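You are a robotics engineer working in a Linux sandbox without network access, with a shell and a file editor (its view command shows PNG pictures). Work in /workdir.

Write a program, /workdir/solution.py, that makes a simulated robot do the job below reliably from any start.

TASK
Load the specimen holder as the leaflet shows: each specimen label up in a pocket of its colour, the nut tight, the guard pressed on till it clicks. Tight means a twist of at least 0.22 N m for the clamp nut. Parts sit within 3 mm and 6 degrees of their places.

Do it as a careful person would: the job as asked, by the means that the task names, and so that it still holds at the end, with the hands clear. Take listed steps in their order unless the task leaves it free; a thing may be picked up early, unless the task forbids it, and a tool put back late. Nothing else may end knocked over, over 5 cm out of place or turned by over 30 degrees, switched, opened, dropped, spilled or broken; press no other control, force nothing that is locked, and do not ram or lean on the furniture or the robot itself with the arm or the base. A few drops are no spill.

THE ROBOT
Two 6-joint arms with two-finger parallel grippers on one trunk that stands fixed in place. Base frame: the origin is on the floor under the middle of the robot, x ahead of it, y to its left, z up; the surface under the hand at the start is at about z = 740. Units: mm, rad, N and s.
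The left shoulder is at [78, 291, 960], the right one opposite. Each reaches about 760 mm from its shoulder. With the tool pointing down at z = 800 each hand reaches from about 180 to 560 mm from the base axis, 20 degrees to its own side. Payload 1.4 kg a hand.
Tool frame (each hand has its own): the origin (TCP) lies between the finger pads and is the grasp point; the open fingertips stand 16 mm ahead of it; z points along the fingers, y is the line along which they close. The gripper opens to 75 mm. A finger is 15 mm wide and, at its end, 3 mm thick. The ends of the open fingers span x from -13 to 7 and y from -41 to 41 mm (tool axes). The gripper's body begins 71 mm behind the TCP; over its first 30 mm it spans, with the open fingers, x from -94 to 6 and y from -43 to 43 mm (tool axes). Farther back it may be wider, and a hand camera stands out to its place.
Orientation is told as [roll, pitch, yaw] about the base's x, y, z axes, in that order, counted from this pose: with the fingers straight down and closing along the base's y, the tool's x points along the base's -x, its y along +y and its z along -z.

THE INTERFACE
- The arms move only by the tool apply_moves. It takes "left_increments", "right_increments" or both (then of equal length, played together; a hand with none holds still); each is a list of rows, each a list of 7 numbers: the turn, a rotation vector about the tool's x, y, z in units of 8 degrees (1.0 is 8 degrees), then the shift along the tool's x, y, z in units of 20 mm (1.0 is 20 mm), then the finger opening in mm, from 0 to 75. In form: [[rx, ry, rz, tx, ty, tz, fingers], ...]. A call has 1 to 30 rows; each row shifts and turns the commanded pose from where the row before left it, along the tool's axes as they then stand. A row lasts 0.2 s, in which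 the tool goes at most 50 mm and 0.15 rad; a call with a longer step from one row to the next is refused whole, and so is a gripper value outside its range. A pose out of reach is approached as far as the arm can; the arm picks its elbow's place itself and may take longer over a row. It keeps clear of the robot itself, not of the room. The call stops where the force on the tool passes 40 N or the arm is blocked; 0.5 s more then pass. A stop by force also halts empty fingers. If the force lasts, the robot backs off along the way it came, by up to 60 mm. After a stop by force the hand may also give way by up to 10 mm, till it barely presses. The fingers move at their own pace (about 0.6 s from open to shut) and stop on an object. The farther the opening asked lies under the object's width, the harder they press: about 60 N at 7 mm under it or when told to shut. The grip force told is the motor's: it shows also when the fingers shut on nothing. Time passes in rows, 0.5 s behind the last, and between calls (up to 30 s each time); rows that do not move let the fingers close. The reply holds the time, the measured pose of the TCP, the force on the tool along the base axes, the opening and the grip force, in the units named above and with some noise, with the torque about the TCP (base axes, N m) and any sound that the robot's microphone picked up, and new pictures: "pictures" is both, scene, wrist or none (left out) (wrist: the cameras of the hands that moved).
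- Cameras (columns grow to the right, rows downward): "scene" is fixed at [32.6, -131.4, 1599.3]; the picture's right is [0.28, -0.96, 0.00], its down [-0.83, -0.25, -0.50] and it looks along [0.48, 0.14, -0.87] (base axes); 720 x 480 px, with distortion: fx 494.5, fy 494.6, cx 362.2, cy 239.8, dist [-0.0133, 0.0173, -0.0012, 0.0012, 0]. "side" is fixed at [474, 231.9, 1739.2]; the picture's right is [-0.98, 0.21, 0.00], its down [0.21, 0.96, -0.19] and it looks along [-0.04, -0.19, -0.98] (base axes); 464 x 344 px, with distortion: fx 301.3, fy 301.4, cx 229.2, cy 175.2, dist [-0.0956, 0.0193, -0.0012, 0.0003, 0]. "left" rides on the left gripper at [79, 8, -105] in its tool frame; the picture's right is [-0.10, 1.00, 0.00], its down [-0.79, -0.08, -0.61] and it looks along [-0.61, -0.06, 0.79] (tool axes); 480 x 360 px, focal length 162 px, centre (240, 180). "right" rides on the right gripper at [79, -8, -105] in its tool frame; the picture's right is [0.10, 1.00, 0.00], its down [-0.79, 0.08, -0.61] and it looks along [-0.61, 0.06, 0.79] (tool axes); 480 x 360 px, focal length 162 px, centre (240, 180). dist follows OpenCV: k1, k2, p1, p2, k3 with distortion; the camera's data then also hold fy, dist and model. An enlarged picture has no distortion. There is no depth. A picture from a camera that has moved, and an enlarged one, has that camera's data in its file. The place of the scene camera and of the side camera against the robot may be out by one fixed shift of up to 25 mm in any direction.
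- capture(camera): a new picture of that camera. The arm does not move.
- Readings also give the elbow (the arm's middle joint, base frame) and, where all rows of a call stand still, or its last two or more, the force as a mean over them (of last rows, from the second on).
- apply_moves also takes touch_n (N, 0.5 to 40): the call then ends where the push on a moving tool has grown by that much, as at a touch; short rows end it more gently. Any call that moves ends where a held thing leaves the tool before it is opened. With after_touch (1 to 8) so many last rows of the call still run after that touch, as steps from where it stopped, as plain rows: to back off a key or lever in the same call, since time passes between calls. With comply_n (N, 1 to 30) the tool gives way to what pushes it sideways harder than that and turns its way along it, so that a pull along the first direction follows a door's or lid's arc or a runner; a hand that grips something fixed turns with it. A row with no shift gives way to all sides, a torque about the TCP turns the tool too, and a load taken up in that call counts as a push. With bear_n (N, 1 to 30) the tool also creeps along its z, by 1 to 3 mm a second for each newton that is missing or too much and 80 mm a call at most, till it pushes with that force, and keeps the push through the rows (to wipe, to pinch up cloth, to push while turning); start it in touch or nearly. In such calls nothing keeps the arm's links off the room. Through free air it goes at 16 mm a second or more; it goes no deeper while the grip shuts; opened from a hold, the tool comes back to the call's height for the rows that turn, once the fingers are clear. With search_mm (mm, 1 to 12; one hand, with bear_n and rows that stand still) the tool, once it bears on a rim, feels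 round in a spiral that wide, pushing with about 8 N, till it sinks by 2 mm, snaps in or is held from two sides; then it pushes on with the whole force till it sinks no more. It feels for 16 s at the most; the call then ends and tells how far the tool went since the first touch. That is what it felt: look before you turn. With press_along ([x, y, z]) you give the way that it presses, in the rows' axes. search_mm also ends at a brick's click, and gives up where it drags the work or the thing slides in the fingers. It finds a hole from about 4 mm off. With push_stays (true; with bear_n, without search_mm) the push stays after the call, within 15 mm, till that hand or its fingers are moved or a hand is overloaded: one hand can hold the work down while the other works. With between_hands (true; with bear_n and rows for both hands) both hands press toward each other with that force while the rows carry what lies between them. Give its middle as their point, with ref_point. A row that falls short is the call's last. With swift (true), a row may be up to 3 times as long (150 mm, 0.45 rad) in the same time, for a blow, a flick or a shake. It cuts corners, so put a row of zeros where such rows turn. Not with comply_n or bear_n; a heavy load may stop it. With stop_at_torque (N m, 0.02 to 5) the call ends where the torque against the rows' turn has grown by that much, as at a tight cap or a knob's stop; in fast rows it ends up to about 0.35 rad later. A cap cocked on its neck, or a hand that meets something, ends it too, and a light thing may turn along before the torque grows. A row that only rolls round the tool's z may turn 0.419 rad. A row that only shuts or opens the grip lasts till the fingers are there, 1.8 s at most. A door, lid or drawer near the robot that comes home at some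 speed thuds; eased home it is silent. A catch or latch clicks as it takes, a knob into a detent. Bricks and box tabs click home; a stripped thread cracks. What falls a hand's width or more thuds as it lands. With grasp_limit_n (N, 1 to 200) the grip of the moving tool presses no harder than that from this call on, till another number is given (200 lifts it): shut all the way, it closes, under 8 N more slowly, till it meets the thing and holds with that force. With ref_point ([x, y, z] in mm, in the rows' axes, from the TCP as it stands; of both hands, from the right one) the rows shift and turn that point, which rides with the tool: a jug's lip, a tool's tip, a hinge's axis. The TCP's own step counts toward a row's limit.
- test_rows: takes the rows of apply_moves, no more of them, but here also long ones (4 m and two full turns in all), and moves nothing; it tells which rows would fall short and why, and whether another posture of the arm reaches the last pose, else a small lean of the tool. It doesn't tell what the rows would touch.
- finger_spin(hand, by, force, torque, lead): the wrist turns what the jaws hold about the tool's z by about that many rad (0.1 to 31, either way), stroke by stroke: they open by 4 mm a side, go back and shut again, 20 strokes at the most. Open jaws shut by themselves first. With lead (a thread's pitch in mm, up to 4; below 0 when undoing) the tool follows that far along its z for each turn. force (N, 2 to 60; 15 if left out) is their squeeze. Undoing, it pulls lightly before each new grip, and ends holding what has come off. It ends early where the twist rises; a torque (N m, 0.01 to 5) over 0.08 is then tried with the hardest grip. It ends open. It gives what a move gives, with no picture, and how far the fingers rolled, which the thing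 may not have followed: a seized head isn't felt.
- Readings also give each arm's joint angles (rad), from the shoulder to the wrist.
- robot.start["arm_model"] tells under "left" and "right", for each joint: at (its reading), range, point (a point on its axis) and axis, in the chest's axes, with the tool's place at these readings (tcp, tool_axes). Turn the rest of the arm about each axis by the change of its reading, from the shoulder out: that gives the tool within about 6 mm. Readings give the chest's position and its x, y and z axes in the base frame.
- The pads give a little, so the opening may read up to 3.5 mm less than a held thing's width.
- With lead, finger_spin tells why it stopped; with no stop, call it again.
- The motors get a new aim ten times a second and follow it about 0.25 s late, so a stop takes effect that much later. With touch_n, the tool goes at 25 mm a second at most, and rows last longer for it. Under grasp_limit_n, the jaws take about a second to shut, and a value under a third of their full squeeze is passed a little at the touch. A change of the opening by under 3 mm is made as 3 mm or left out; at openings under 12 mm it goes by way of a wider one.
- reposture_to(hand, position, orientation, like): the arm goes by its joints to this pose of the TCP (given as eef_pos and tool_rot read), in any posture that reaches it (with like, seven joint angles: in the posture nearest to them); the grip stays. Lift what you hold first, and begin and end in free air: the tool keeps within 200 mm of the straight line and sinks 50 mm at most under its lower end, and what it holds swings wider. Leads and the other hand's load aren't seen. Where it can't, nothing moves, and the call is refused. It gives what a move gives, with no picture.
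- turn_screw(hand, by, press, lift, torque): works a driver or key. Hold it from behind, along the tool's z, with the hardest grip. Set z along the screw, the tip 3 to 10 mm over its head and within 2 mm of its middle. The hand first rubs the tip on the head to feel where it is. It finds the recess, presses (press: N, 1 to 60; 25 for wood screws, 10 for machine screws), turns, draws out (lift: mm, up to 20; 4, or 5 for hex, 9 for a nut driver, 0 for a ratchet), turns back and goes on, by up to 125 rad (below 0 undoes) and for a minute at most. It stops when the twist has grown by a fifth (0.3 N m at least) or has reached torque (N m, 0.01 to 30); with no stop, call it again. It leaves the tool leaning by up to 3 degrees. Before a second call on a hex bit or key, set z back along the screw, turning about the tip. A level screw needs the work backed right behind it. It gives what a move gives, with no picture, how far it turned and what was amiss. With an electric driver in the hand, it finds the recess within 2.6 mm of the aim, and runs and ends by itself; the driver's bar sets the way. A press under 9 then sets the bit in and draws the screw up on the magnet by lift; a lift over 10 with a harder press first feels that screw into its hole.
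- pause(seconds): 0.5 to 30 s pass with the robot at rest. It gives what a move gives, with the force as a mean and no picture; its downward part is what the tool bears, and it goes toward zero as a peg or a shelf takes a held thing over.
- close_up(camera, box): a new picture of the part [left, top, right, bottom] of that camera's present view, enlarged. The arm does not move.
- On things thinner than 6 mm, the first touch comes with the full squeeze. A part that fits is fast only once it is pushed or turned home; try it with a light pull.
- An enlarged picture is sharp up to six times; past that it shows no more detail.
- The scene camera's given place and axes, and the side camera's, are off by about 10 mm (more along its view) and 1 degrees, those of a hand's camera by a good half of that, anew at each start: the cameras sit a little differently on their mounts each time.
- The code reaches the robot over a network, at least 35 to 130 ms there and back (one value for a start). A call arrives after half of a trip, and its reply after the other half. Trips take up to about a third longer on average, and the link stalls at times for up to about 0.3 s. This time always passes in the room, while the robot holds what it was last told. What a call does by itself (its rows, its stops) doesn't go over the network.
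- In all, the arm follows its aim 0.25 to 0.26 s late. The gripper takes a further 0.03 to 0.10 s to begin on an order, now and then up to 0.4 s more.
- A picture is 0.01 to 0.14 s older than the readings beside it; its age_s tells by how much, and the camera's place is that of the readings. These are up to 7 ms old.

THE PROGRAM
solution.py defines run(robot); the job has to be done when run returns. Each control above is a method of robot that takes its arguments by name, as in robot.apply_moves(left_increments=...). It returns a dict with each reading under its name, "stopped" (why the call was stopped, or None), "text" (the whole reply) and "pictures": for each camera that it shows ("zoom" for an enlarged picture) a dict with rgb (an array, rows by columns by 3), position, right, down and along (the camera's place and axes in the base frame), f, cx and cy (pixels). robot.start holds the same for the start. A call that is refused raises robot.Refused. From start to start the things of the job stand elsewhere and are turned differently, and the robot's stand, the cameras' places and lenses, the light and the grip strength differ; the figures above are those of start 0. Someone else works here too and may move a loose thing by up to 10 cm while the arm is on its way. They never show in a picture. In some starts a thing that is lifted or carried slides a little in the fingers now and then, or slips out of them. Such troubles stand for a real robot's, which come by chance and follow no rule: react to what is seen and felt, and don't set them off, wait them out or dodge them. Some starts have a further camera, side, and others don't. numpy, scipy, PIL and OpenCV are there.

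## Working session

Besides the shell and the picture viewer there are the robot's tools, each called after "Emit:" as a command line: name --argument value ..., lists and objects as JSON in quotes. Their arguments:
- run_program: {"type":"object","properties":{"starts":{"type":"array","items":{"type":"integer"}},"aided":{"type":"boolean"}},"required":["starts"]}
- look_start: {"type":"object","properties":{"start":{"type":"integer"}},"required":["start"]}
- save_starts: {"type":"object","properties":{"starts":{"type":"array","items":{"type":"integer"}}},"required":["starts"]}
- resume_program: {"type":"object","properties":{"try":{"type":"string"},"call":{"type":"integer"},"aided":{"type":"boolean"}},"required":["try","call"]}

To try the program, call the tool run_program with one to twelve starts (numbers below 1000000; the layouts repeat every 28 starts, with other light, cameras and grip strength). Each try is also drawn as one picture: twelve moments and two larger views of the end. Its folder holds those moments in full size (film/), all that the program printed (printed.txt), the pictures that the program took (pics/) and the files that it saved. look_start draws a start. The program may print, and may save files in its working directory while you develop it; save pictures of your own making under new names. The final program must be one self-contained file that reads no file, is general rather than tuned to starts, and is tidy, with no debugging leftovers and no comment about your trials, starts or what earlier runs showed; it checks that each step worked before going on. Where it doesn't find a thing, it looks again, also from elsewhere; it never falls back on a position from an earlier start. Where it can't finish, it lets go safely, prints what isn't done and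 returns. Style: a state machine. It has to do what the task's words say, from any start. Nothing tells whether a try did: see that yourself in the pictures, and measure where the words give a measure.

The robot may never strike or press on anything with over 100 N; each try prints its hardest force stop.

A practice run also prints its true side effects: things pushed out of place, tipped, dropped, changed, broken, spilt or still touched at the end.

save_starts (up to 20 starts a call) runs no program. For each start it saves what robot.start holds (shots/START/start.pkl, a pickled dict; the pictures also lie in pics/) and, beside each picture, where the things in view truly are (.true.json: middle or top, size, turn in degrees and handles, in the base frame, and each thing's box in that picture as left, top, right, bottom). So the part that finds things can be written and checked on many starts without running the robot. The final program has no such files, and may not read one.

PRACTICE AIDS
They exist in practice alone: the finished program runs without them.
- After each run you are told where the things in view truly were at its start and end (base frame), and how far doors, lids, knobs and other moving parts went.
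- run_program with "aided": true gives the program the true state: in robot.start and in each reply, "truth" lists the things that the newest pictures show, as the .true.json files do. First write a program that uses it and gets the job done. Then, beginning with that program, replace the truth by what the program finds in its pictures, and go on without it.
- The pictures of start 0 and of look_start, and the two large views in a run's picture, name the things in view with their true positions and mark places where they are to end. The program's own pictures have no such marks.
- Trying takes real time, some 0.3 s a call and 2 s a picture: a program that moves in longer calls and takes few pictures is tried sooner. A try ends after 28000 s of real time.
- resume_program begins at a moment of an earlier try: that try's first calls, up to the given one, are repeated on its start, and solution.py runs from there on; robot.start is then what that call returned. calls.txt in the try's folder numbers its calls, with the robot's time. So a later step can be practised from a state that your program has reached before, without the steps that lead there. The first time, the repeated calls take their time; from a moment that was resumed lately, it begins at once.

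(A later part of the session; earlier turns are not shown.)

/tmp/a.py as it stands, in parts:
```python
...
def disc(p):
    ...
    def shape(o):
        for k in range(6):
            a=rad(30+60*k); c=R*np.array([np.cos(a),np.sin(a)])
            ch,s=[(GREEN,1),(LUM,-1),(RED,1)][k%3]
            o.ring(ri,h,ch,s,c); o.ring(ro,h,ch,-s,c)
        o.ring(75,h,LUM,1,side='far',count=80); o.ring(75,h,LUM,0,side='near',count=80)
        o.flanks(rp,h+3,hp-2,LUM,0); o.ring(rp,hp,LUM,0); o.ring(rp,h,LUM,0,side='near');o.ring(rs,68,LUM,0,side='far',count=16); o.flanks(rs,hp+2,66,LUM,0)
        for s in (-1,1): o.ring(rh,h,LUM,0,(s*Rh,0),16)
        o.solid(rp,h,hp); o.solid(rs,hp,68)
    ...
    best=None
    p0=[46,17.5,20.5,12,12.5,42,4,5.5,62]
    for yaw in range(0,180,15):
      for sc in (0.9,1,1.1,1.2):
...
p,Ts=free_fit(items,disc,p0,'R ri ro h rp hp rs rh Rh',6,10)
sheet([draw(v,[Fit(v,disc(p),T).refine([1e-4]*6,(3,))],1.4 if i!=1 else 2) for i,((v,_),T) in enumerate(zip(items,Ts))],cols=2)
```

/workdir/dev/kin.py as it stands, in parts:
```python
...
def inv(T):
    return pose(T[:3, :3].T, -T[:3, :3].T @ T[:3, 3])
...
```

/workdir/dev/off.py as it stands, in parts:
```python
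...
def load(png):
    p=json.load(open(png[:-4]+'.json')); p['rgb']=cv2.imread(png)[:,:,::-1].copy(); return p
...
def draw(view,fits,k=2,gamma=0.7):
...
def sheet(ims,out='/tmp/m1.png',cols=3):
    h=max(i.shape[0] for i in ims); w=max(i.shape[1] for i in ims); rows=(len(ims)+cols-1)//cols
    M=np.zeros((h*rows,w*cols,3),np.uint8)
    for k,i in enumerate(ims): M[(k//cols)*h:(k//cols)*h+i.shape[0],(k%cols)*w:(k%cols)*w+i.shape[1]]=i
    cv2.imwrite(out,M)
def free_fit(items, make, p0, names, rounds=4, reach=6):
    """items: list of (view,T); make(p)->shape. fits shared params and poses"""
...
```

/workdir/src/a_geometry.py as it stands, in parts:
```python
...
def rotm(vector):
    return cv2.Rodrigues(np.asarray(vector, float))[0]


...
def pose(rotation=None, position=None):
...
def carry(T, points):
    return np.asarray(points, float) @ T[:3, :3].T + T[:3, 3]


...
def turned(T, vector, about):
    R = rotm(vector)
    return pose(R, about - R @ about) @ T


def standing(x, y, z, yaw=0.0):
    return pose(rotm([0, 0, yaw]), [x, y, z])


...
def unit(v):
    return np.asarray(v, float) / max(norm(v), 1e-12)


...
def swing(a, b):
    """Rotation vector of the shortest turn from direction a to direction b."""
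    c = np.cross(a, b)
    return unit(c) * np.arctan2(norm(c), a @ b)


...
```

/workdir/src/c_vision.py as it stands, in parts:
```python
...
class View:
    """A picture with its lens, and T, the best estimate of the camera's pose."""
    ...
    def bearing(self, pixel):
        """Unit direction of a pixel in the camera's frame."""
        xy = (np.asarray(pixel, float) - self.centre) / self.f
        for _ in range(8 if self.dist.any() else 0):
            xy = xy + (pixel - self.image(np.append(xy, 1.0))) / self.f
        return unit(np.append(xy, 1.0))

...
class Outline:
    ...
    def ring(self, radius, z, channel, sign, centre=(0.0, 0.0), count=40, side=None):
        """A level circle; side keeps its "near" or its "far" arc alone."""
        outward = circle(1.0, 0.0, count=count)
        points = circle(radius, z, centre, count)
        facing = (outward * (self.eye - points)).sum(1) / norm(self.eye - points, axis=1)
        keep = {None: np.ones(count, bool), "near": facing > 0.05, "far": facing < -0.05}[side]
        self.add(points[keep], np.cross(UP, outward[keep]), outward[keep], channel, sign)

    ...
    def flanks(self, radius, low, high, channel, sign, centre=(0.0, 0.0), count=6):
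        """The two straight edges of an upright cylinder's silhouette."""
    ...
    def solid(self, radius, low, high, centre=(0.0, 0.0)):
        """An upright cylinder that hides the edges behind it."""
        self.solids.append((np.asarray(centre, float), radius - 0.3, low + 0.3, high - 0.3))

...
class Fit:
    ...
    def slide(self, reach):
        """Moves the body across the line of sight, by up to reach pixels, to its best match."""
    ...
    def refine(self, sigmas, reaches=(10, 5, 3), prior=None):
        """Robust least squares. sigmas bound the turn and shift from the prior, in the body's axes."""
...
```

View /tmp/m1.png

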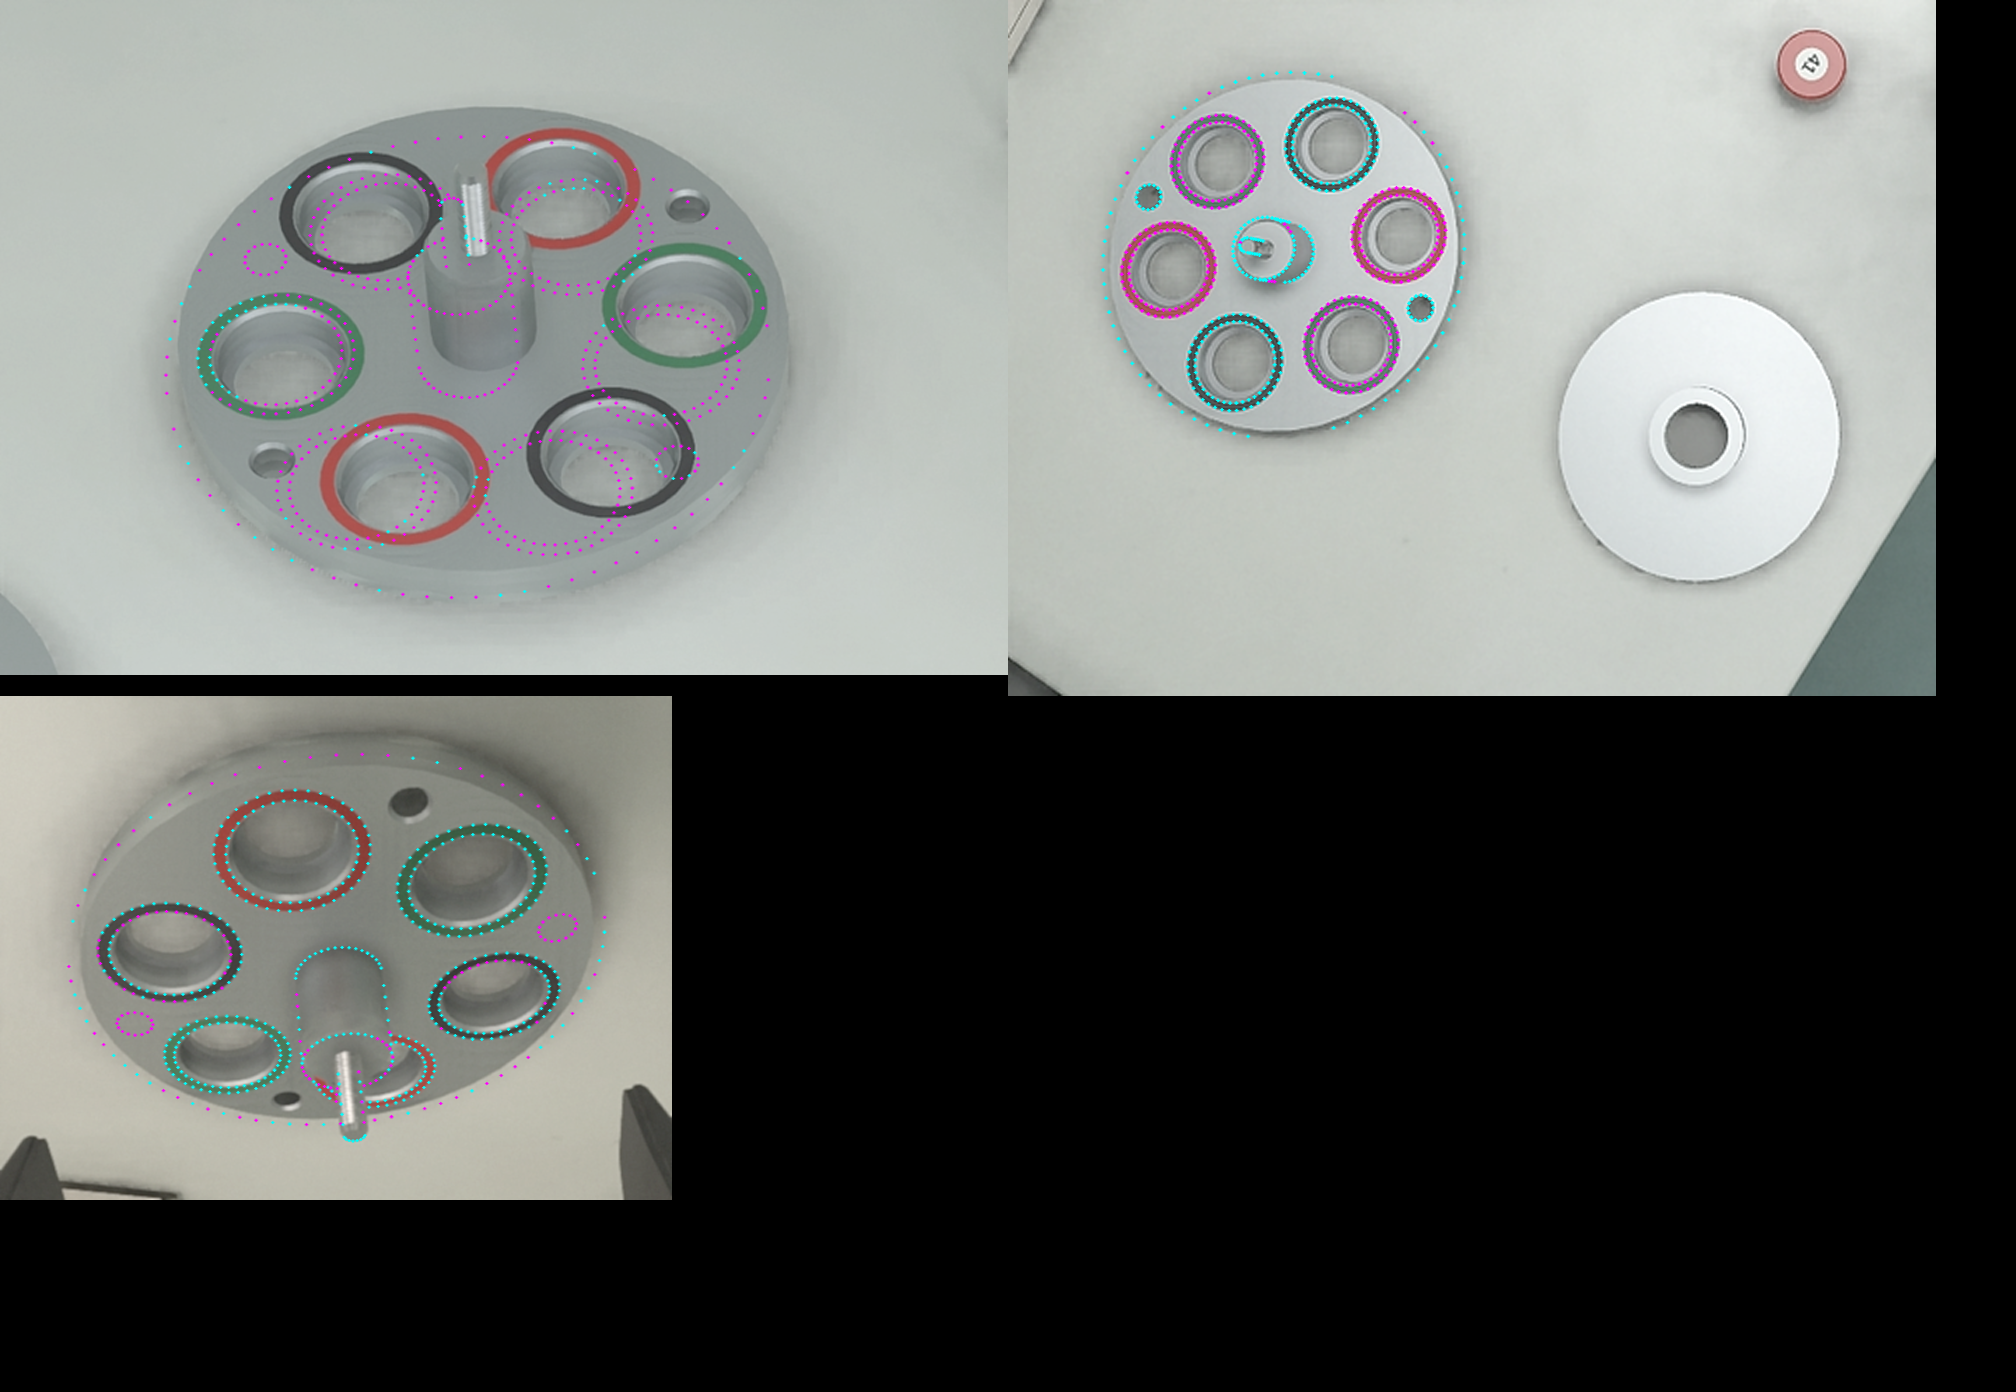

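```bash
cd /workdir; sed -i 's/\[(GREEN,1),(LUM,-1),(RED,1)\]/[(RED,1),(LUM,-1),(GREEN,1)]/; s/p0=\[46,17.5,20.5,12,12.5,42,4,5.5,62\]/p0=[50,17.1,20.2,14,13,44,3.5,5.4,64.7]/; s/range(0,180,15)/[146]/; s/,1.4 if i!=1 else 2)/,0.75 if i==0 else 1.1)/' /tmp/a.py; cat >> /tmp/a.py <<'EOF'
ims=[draw(v,[Fit(v,disc(p),T).refine([1e-4]*6,(3,))],0.66 if i==0 else 1) for i,((v,_),T) in enumerate(zip(items,Ts))]
def init(f,shape,X,uv,z,yaw=0,scs=(0.9,0.95,1,1.05,1.1,1.2)):
    v=View(load('runs/'+f+'_zoom.png')); best=None
    for sc in scs:
      for tilt in (-.1,0,.1):
        T=inv(v.T)@standing(*X,740,yaw); m=carry(T,[0,0,z]); T=turned(T,[tilt,0,0],m)
        T=pose(rotm(swing(unit(m),v.bearing(uv))))@T; m=carry(T,[0,0,z]); T[:3,3]+=(sc-1)*m
        F=Fit(v,shape,T).slide(30).refine([.2,.2,.3,30,30,30],(16,10,6,3))
        if best is None or F.support>best.support: best=F
    print(f,round(best.support,2),end='; '); return v,best.T
def fitall(make,p0,names,its,k=1):
    items=[init(f,make(p0),*a) for f,*a in its]
    p,Ts=free_fit(items,make,np.array(p0,float),names,6,8)
    ims.extend(draw(v,[Fit(v,make(p),T).refine([1e-4]*6,(3,))],480/v.width) for (v,_),T in zip(items,Ts))
def spec(p):
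    rl,rt,zc=p
    def shape(o):
        o.ring(rl,24,LUM,-1); o.ring(rt,24,LUM,0); o.ring(15,zc,LUM,0); o.flanks(15,2,22,LUM,1); o.solid(15,0,zc); o.solid(rt,0,24)
    return shape
fitall(spec,[7,14,23],'rl rt zc',[('007_start0/pics/039',(368,-256),(177,142),24),('007_start0/pics/042',(368,-256),(173,132),24)])
def guard(p):
    rt,zc,zb=p
    def shape(o):
        o.ring(rt,21,LUM,0); o.ring(12,zc,LUM,0); o.flanks(12,2,17,LUM,1); o.ring(12,zb,LUM,1,side='near'); o.solid(12,0,zc); o.solid(rt,0,21)
    return shape
fitall(guard,[9,18,0],'rt zc zb',[('007_start0/pics/054',(431,154),(182,216),21),('007_start0/pics/058',(431,154),(194,303),21)])
def press(p):
    h,rh,ri,hp=p
    def shape(o):
        o.ring(60,h,LUM,0,count=90); o.ring(60,0,LUM,0,count=90,side='near'); o.ring(rh,19,LUM,0); o.ring(ri,19,LUM,0); o.flanks(rh,h,19,LUM,0); o.ring(rh,hp,LUM,0,side='near'); o.solid(rh,0,19)
    return shape
fitall(press,[5,20,13.5,5],'h rh ri hp',[('007_start0/pics/062',(584,265),(245,290),19),('007_start0/pics/065',(584,265),(236,191),19),('007_start0/pics/079',(584,265),(360,240),19),('002_start0/pics/008',(584,265),(343,218),19)][:2]+[('002_start0/pics/008',(584,265),(343,218),19)])
def nut(p):
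    ro,rh,zt=p
    def shape(o):
        o.ring(rh,14,LUM,0); o.ring(ro,zt,GOLD,-1,side='far'); o.flanks(ro,1,13,GOLD,-1); o.ring(ro,1,GOLD,-1,side='near')
    return shape
fitall(nut,[20.3,4.3,13],'ro rh zt',[('007_start0/pics/032',(395,-131),(156,148),14),('007_start0/pics/035',(395,-131),(158,116),14)])
sheet(ims,cols=4)
EOF
timeout 550 python3 /tmp/a.py
```

```text
0.9316109422492401 146 146.60127883816253
0.9165424739195231 146 146.21015923899117
0.9297971918876755 146 145.48792994669452
R=50.10, ri=17.01, ro=20.36, h=11.84, rp=12.98, hp=41.22, rs=2.52, rh=5.56, Rh=64.63 med res 0.15
007_start0/pics/039 0.92; 007_start0/pics/042 0.9; rl=7.02, rt=14.03, zc=22.86 med res 0.2
007_start0/pics/054 0.95; 007_start0/pics/058 0.83; rt=9.06, zc=17.95, zb=-0.08 med res 0.1
007_start0/pics/062 0.72; 007_start0/pics/065 0.54; 002_start0/pics/008 1.0; h=5.87, rh=19.91, ri=13.45, hp=5.91 med res 0.08
007_start0/pics/032 0.55; 007_start0/pics/035 0.79; ro=22.40, rh=4.59, zt=12.91 med res 0.1
```

View /tmp/m1.png

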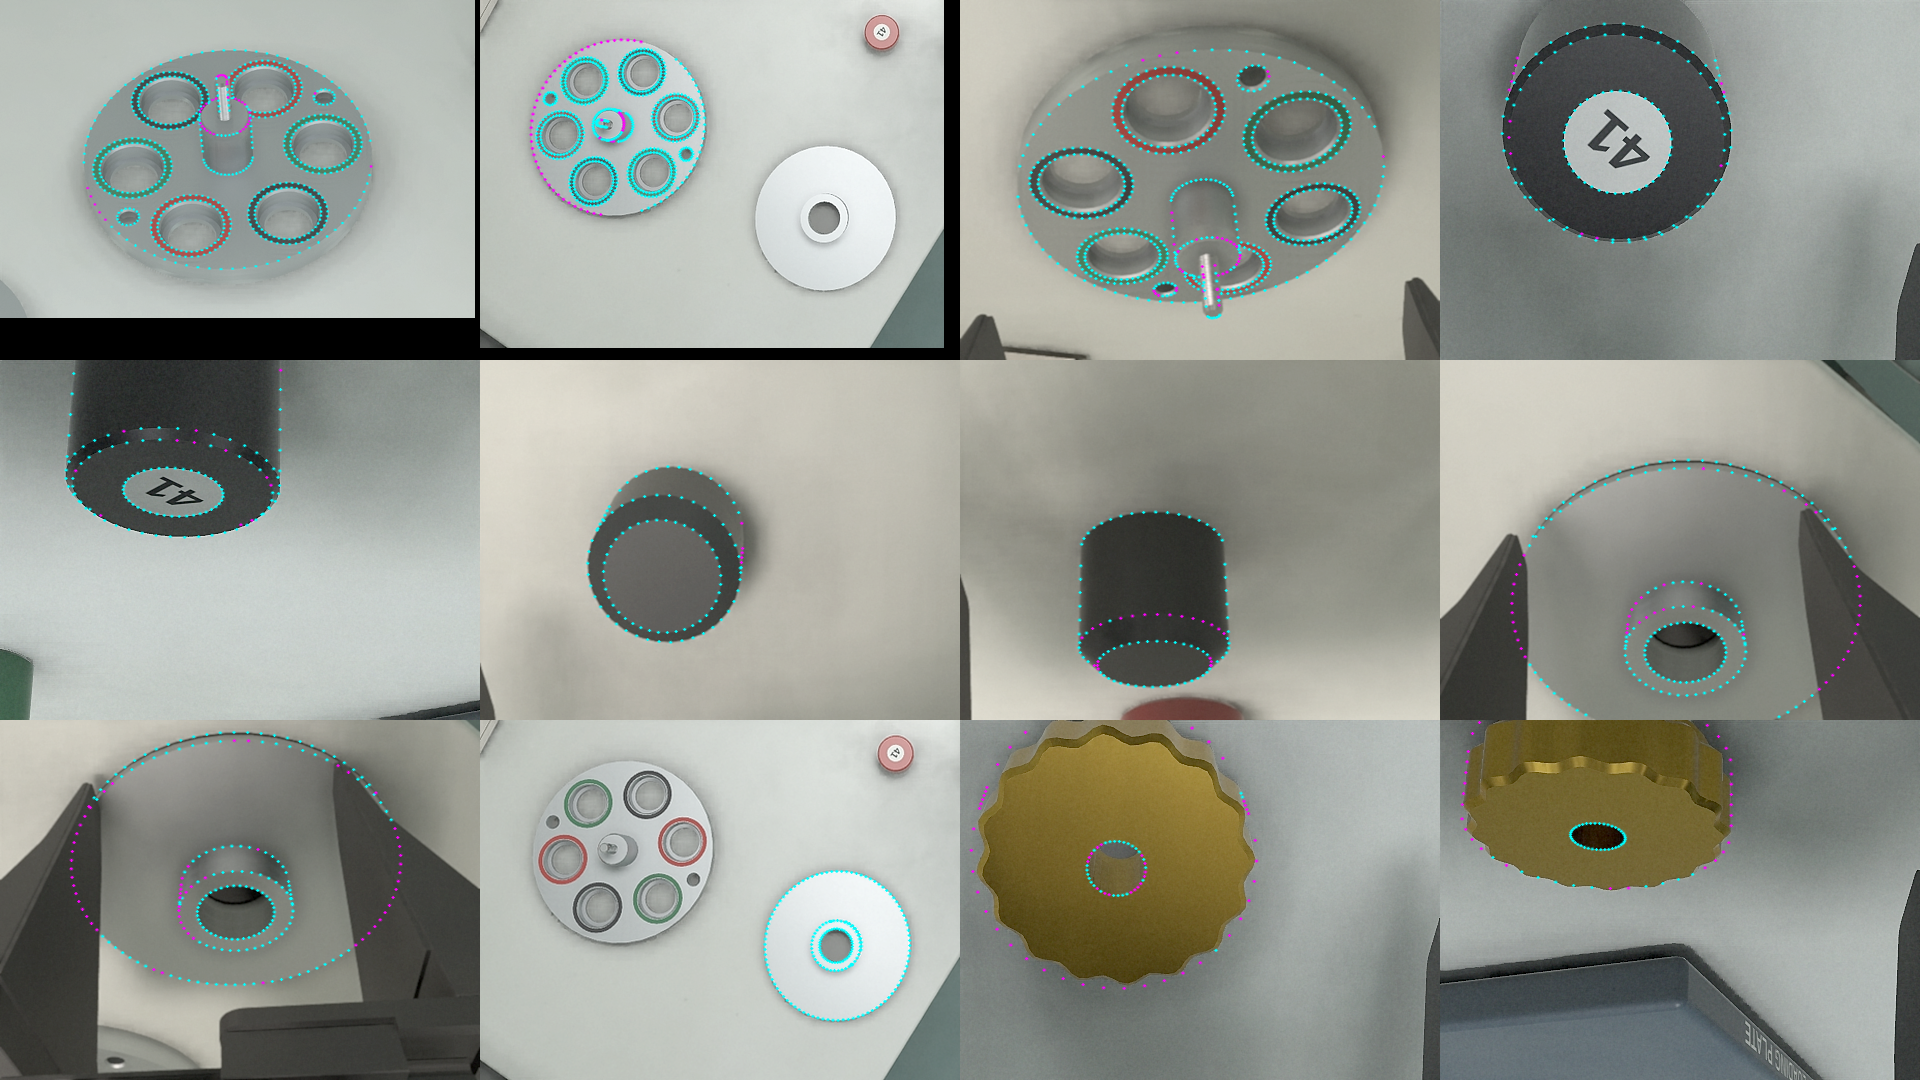

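```bash
cd /workdir; ls; wc -l src/* dev/*.py tools/*; ls runs
```

```text
dev
pics
runs
shots
solution.py
src
start0
tools
   95 src/a_geometry.py
  224 src/c_vision.py
   66 dev/devarm.py
   92 dev/kin.py
   48 dev/off.py
    7 dev/watch.py
   13 tools/mont.py
   15 tools/stats.py
  560 total
002_start0
004_start0
005_start0
005_start3
006_start0
007_start0
008_start0
008_start7
```

```bash
cd /workdir; cat src/a_geometry.py src/c_vision.py
```

```text
import time

import cv2
import numpy as np
from scipy.optimize import least_squares, linear_sum_assignment
from scipy.spatial.transform import Rotation

# ----------------------------------------------------------------------------
# Geometry helpers (mm, rad; poses are 4 x 4 matrices)
# ----------------------------------------------------------------------------

UP = np.array([0.0, 0.0, 1.0])
POINTING_DOWN = np.diag([-1.0, 1.0, -1.0])
rad = np.radians
norm = np.linalg.norm


def rotm(vector):
    return cv2.Rodrigues(np.asarray(vector, float))[0]


def rotv(matrix):
    return Rotation.from_matrix(matrix).as_rotvec()


def pose(rotation=None, position=None):
    T = np.eye(4)
    if rotation is not None:
        T[:3, :3] = rotation
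    if position is not None:
        T[:3, 3] = position
    return T


def inv(T):
    return pose(T[:3, :3].T, -T[:3, :3].T @ T[:3, 3])


def carry(T, points):
    return np.asarray(points, float) @ T[:3, :3].T + T[:3, 3]


def shifted(T, offset):
    return pose(T[:3, :3], T[:3, 3] + offset)


def turned(T, vector, about):
    R = rotm(vector)
    return pose(R, about - R @ about) @ T


def standing(x, y, z, yaw=0.0):
    return pose(rotm([0, 0, yaw]), [x, y, z])


def from_axes(axes, position):
    u, _, vt = np.linalg.svd(np.array(axes, float).T)
    return pose(u @ vt, position)


def unit(v):
    return np.asarray(v, float) / max(norm(v), 1e-12)


def wrap(angle, period=2 * np.pi):
    return (angle + period / 2) % period - period / 2


def heading(v):
    return np.arctan2(v[1], v[0])


def yaw_of(T):
    return heading(T[:3, 0])


def lean_of(T):
    return np.arccos(np.clip(T[2, 2], -1, 1))


def angle_about(axis, a, b):
    return np.arctan2(axis @ np.cross(a, b), a @ b - (a @ axis) * (b @ axis))


def swing(a, b):
    """Rotation vector of the shortest turn from direction a to direction b."""
    c = np.cross(a, b)
    return unit(c) * np.arctan2(norm(c), a @ b)


def between(A, B, s):
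    R = A[:3, :3] @ rotm(s * rotv(A[:3, :3].T @ B[:3, :3]))
    return pose(R, (1 - s) * A[:3, 3] + s * B[:3, 3])


# ----------------------------------------------------------------------------
# Pictures, and fitting an outline to them
# ----------------------------------------------------------------------------

LUM, RED, GREEN, GOLD = range(4)
CHANNELS = np.array([[0.33, 0.34, 0.33], [1, -0.6, -0.4], [-1.2, 1.2, 0], [0.5, 0.5, -1]], np.float32)


class View:
    """A picture with its lens, and T, the best estimate of the camera's pose."""

    def __init__(self, picture, white=None):
        self.rgb = np.asarray(picture["rgb"], np.float32)
        self.height, self.width = self.rgb.shape[:2]
        self.f = np.array([picture["f"], picture.get("fy", picture["f"])])
        self.centre = np.array([picture["cx"], picture["cy"]]) - 0.5
        self.dist = np.array(picture["dist"], float) if picture.get("dist") is not None else np.zeros(5)
        self.told = from_axes([picture["right"], picture["down"], picture["along"]], picture["position"])
        self.T = self.told.copy()
        self.white = self.table_colour() if white is None else white
        self.hidden = np.zeros((self.height, self.width), np.uint8)
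        self.maps = (self.rgb / self.white) @ CHANNELS.T
        smooth = cv2.GaussianBlur(self.maps, (0, 0), 0.9)
        self.gx = cv2.Sobel(smooth, cv2.CV_32F, 1, 0) / 8
        self.gy = cv2.Sobel(smooth, cv2.CV_32F, 0, 1) / 8

    def table_colour(self):
        pixels = self.rgb[::3, ::3].reshape(-1, 3)
        level = pixels.mean(1)
        bright = (level >= np.percentile(level, 70)) & (level <= np.percentile(level, 95))
        return np.maximum(np.median(pixels[bright], 0), 1.0)

    def image(self, points):
        """Pixels of points given in the camera's frame."""
        xy = points[..., :2] / np.maximum(points[..., 2:], 1.0)
        if self.dist.any():
            k1, k2, p1, p2, k3 = self.dist
            x, y = xy[..., 0], xy[..., 1]
            r2 = np.minimum(x * x + y * y, 1.5)
            k = 1 + r2 * (k1 + r2 * (k2 + r2 * k3))
            xy = np.stack([x * k + 2 * p1 * x * y + p2 * (r2 + 2 * x * x),
                           y * k + p1 * (r2 + 2 * y * y) + 2 * p2 * x * y], -1)
        return xy * self.f + self.centre

    def project(self, points):
        return self.image(carry(inv(self.T), points))

    def bearing(self, pixel):
        """Unit direction of a pixel in the camera's frame."""
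        xy = (np.asarray(pixel, float) - self.centre) / self.f
        for _ in range(8 if self.dist.any() else 0):
            xy = xy + (pixel - self.image(np.append(xy, 1.0))) / self.f
        return unit(np.append(xy, 1.0))

    def at_height(self, pixel, z):
        ray = self.T[:3, :3] @ self.bearing(pixel)
        return self.T[:3, 3] + ray * (z - self.T[2, 3]) / min(ray[2], -0.02)

    def shows(self, pixels, border=2):
        u, v = np.rint(pixels[..., 0]).astype(int), np.rint(pixels[..., 1]).astype(int)
        inside = (u >= border) & (u < self.width - border) & (v >= border) & (v < self.height - border)
        return inside & (self.hidden[v.clip(0, self.height - 1), u.clip(0, self.width - 1)] == 0)

    def cover(self, points, mask, grow=0.0):
        """Paints the convex outline of points (camera frame) into a mask."""
        pixels = self.image(points).clip(-4000, 4000).astype(np.float32)
        hull = np.rint(cv2.convexHull(pixels) * 8).astype(np.int32)
        cv2.fillConvexPoly(mask, hull, 1, shift=3)
        if grow >= 0.5:
            cv2.polylines(mask, [hull], True, 1, int(round(2 * grow)), shift=3)
        return mask


def sample(layers, pixels):
    pixels = np.asarray(pixels, np.float32)
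    return cv2.remap(layers, pixels[..., 0], pixels[..., 1], cv2.INTER_LINEAR, borderMode=cv2.BORDER_REPLICATE)


def circle(radius, z, centre=(0.0, 0.0), count=24):
    a = np.arange(count) * 2 * np.pi / count
    return np.stack([centre[0] + radius * np.cos(a), centre[1] + radius * np.sin(a), np.full(count, float(z))], 1)


class Outline:
    """The edges of a body as seen from the point eye, in the body's frame.

    Each sample is a row: point (3), tangent (3), outward direction (3), the channel that
    shows the edge, and the sign of that channel's step outward (0: either).
    """

    def __init__(self, eye):
        self.eye, self.rows, self.solids = eye, [], []

    def add(self, points, tangent, outward, channel, sign):
        columns = [np.broadcast_to(c, (len(points), 3)) for c in (points, tangent, outward)]
        self.rows.append(np.hstack(columns + [np.tile([channel, sign], (len(points), 1))]))

    def ring(self, radius, z, channel, sign, centre=(0.0, 0.0), count=40, side=None):
        """A level circle; side keeps its "near" or its "far" arc alone."""
        outward = circle(1.0, 0.0, count=count)
        points = circle(radius, z, centre, count)
        facing = (outward * (self.eye - points)).sum(1) / norm(self.eye - points, axis=1)
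        keep = {None: np.ones(count, bool), "near": facing > 0.05, "far": facing < -0.05}[side]
        self.add(points[keep], np.cross(UP, outward[keep]), outward[keep], channel, sign)

    def line(self, a, b, outward, channel, sign, count=8):
        a, b = np.asarray(a, float), np.asarray(b, float)
        self.add(a + np.outer((np.arange(count) + 0.5) / count, b - a), unit(b - a), outward, channel, sign)

    def flanks(self, radius, low, high, channel, sign, centre=(0.0, 0.0), count=6):
        """The two straight edges of an upright cylinder's silhouette."""
        to_eye = self.eye[:2] - centre
        if norm(to_eye) > 1.5 * radius:
            for way in (-1, 1):
                a = heading(to_eye) + way * np.arccos(radius / norm(to_eye))
                outward = np.array([np.cos(a), np.sin(a), 0.0])
                foot = np.append(centre, 0.0) + radius * outward
                self.line(foot + low * UP, foot + high * UP, outward, channel, sign, count)

    def solid(self, radius, low, high, centre=(0.0, 0.0)):
        """An upright cylinder that hides the edges behind it."""
        self.solids.append((np.asarray(centre, float), radius - 0.3, low + 0.3, high - 0.3))

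    def visible(self):
        rows = np.vstack(self.rows)
        points, seen = rows[:, :3], np.ones(len(rows), bool)
        ray = self.eye - points
        rise = np.where(np.abs(ray[:, 2]) < 1e-6, 1e-6, ray[:, 2])
        for centre, radius, low, high in self.solids:
            t = np.sort([(low - points[:, 2]) / rise, (high - points[:, 2]) / rise], 0).clip(0, 1)
            offset = points[:, :2] - centre
            nearest = np.clip(-(offset * ray[:, :2]).sum(1) / ((ray[:, :2] ** 2).sum(1) + 1e-9), t[0], t[1])
            seen &= (t[1] <= t[0]) | (norm(offset + nearest[:, None] * ray[:, :2], axis=1) > radius)
        return rows[seen]


class Fit:
    """Fits a body's outline to a picture. T is the body's pose in the camera's frame."""

    STEP = 0.006

    def __init__(self, view, shape, T):
        self.view, self.shape, self.T = view, shape, T.copy()
        self.support, self.count, self.info = 0.0, 0, np.zeros((6, 6))

    def lay_out(self):
        outline = Outline(inv(self.T)[:3, 3])
        self.shape(outline)
        rows = outline.visible()
        here, along, out = (self.view.image(carry(self.T, rows[:, :3] + 0.05 * d))
                            for d in (0, rows[:, 3:6], rows[:, 6:9]))
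        normal = (along - here)[:, ::-1] * [1, -1]
        normal /= norm(normal, axis=1)[:, None] + 1e-12
        normal *= np.where((normal * (out - here)).sum(1) < 0, -1, 1)[:, None]
        return rows, here, normal

    def slope(self, rows, pixels, normal):
        """Steepness, with the expected sign, at pixels (samples x places x 2)."""
        pick = np.arange(len(rows)), slice(None), rows[:, 9].astype(int)
        g = sample(self.view.gx, pixels)[pick] * normal[:, :1] + sample(self.view.gy, pixels)[pick] * normal[:, 1:]
        return np.where(rows[:, 10:] == 0, 0.6 * np.abs(g), g * rows[:, 10:]) * self.view.shows(pixels)

    def slide(self, reach):
        """Moves the body across the line of sight, by up to reach pixels, to its best match."""
        rows, pixels, normal = self.lay_out()
        keep = slice(None, None, 1 + len(rows) // 160)
        steps = np.arange(-reach, reach + 0.1, max(1.0, min(2.0, reach / 20), reach / 60))
        shifts = np.stack(np.meshgrid(steps, steps), -1).reshape(-1, 2)
        g = self.slope(rows[keep], pixels[keep, None] + shifts, normal[keep])
        score = np.tanh(g.clip(0) / 0.025).mean(0).reshape(len(steps), -1)
        best = shifts[np.argmax(cv2.GaussianBlur(score, (0, 0), 0.8))]
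        middle = carry(self.T, rows[:, :3].mean(0))
        aim = self.view.bearing(self.view.image(middle) + best)
        self.T = pose(rotm(swing(unit(middle), aim))) @ self.T
        return self

    def candidates(self, rows, pixels, normal, reach):
        """The three steepest edges along each sample's normal: offsets and strengths."""
        offsets = np.arange(-reach - 1, reach + 1.1, 0.5)
        tangent = normal[:, ::-1] * [1, -1]
        g = np.mean([self.slope(rows, (pixels + s * tangent)[:, None] + offsets[:, None] * normal[:, None], normal)
                     for s in (-1.5, 0, 1.5)], 0)
        a, b, c = g[:, :-2], g[:, 1:-1], g[:, 2:]
        peaks = np.where((b > a) & (b >= c) & (b > self.STEP), b, 0.0)
        places = offsets[1:-1] + 0.25 * (a - c) / np.minimum(a - 2 * b + c, -1e-9)
        top = np.argsort(-peaks, 1)[:, :3]
        return np.take_along_axis(places, top, 1), np.take_along_axis(peaks, top, 1)

    def refine(self, sigmas, reaches=(10, 5, 3), prior=None):
        """Robust least squares. sigmas bound the turn and shift from the prior, in the body's axes."""
        prior = self.T.copy() if prior is None else prior
        stiffness = np.diag(1 / np.square(sigmas))
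        for reach in reaches:
            rows, pixels, normal = self.lay_out()
            shown = self.view.shows(pixels)
            rows, pixels, normal = rows[shown], pixels[shown], normal[shown]
            self.count = len(rows)
            if self.count < 10:
                self.support = 0.0
                return self
            places, strength = self.candidates(rows, pixels, normal, reach)
            trust = np.tanh(strength / 0.02) * np.sqrt(strength / (strength[:, :1] + 1e-9))

            def offset(T):
                return ((self.view.image(carry(T, rows[:, :3])) - pixels) * normal).sum(1)

            for scale in np.geomspace(0.6 * reach, max(0.6, 0.15 * reach), 5):
                now = offset(self.T)
                miss = places - now[:, None]
                weights = trust / (1 + (miss / scale) ** 2) ** 2
                best = np.arange(len(rows)), weights.argmax(1)
                miss, weight = miss[best], weights[best] / (scale ** 2 + 0.5)
                J = np.stack([(offset(self.T @ pose(rotm(d[:3]), d[3:])) - now) / 1e-4 for d in 1e-4 * np.eye(6)], 1)
                away = inv(prior) @ self.T
                self.info = J.T @ (J * weight[:, None])
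                step = np.linalg.solve(self.info + stiffness, J.T @ (weight * miss)
                                       - stiffness @ np.append(rotv(away[:3, :3]), away[:3, 3]))
                self.T = self.T @ pose(rotm(step[:3]), step[3:])
            self.rows, self.found = rows, (np.abs(miss) < 1.3) & (strength[best] > 0)
            self.miss, self.edges = miss, pixels + places[best][:, None] * normal
            self.support = float(self.found.mean())
        return self
```

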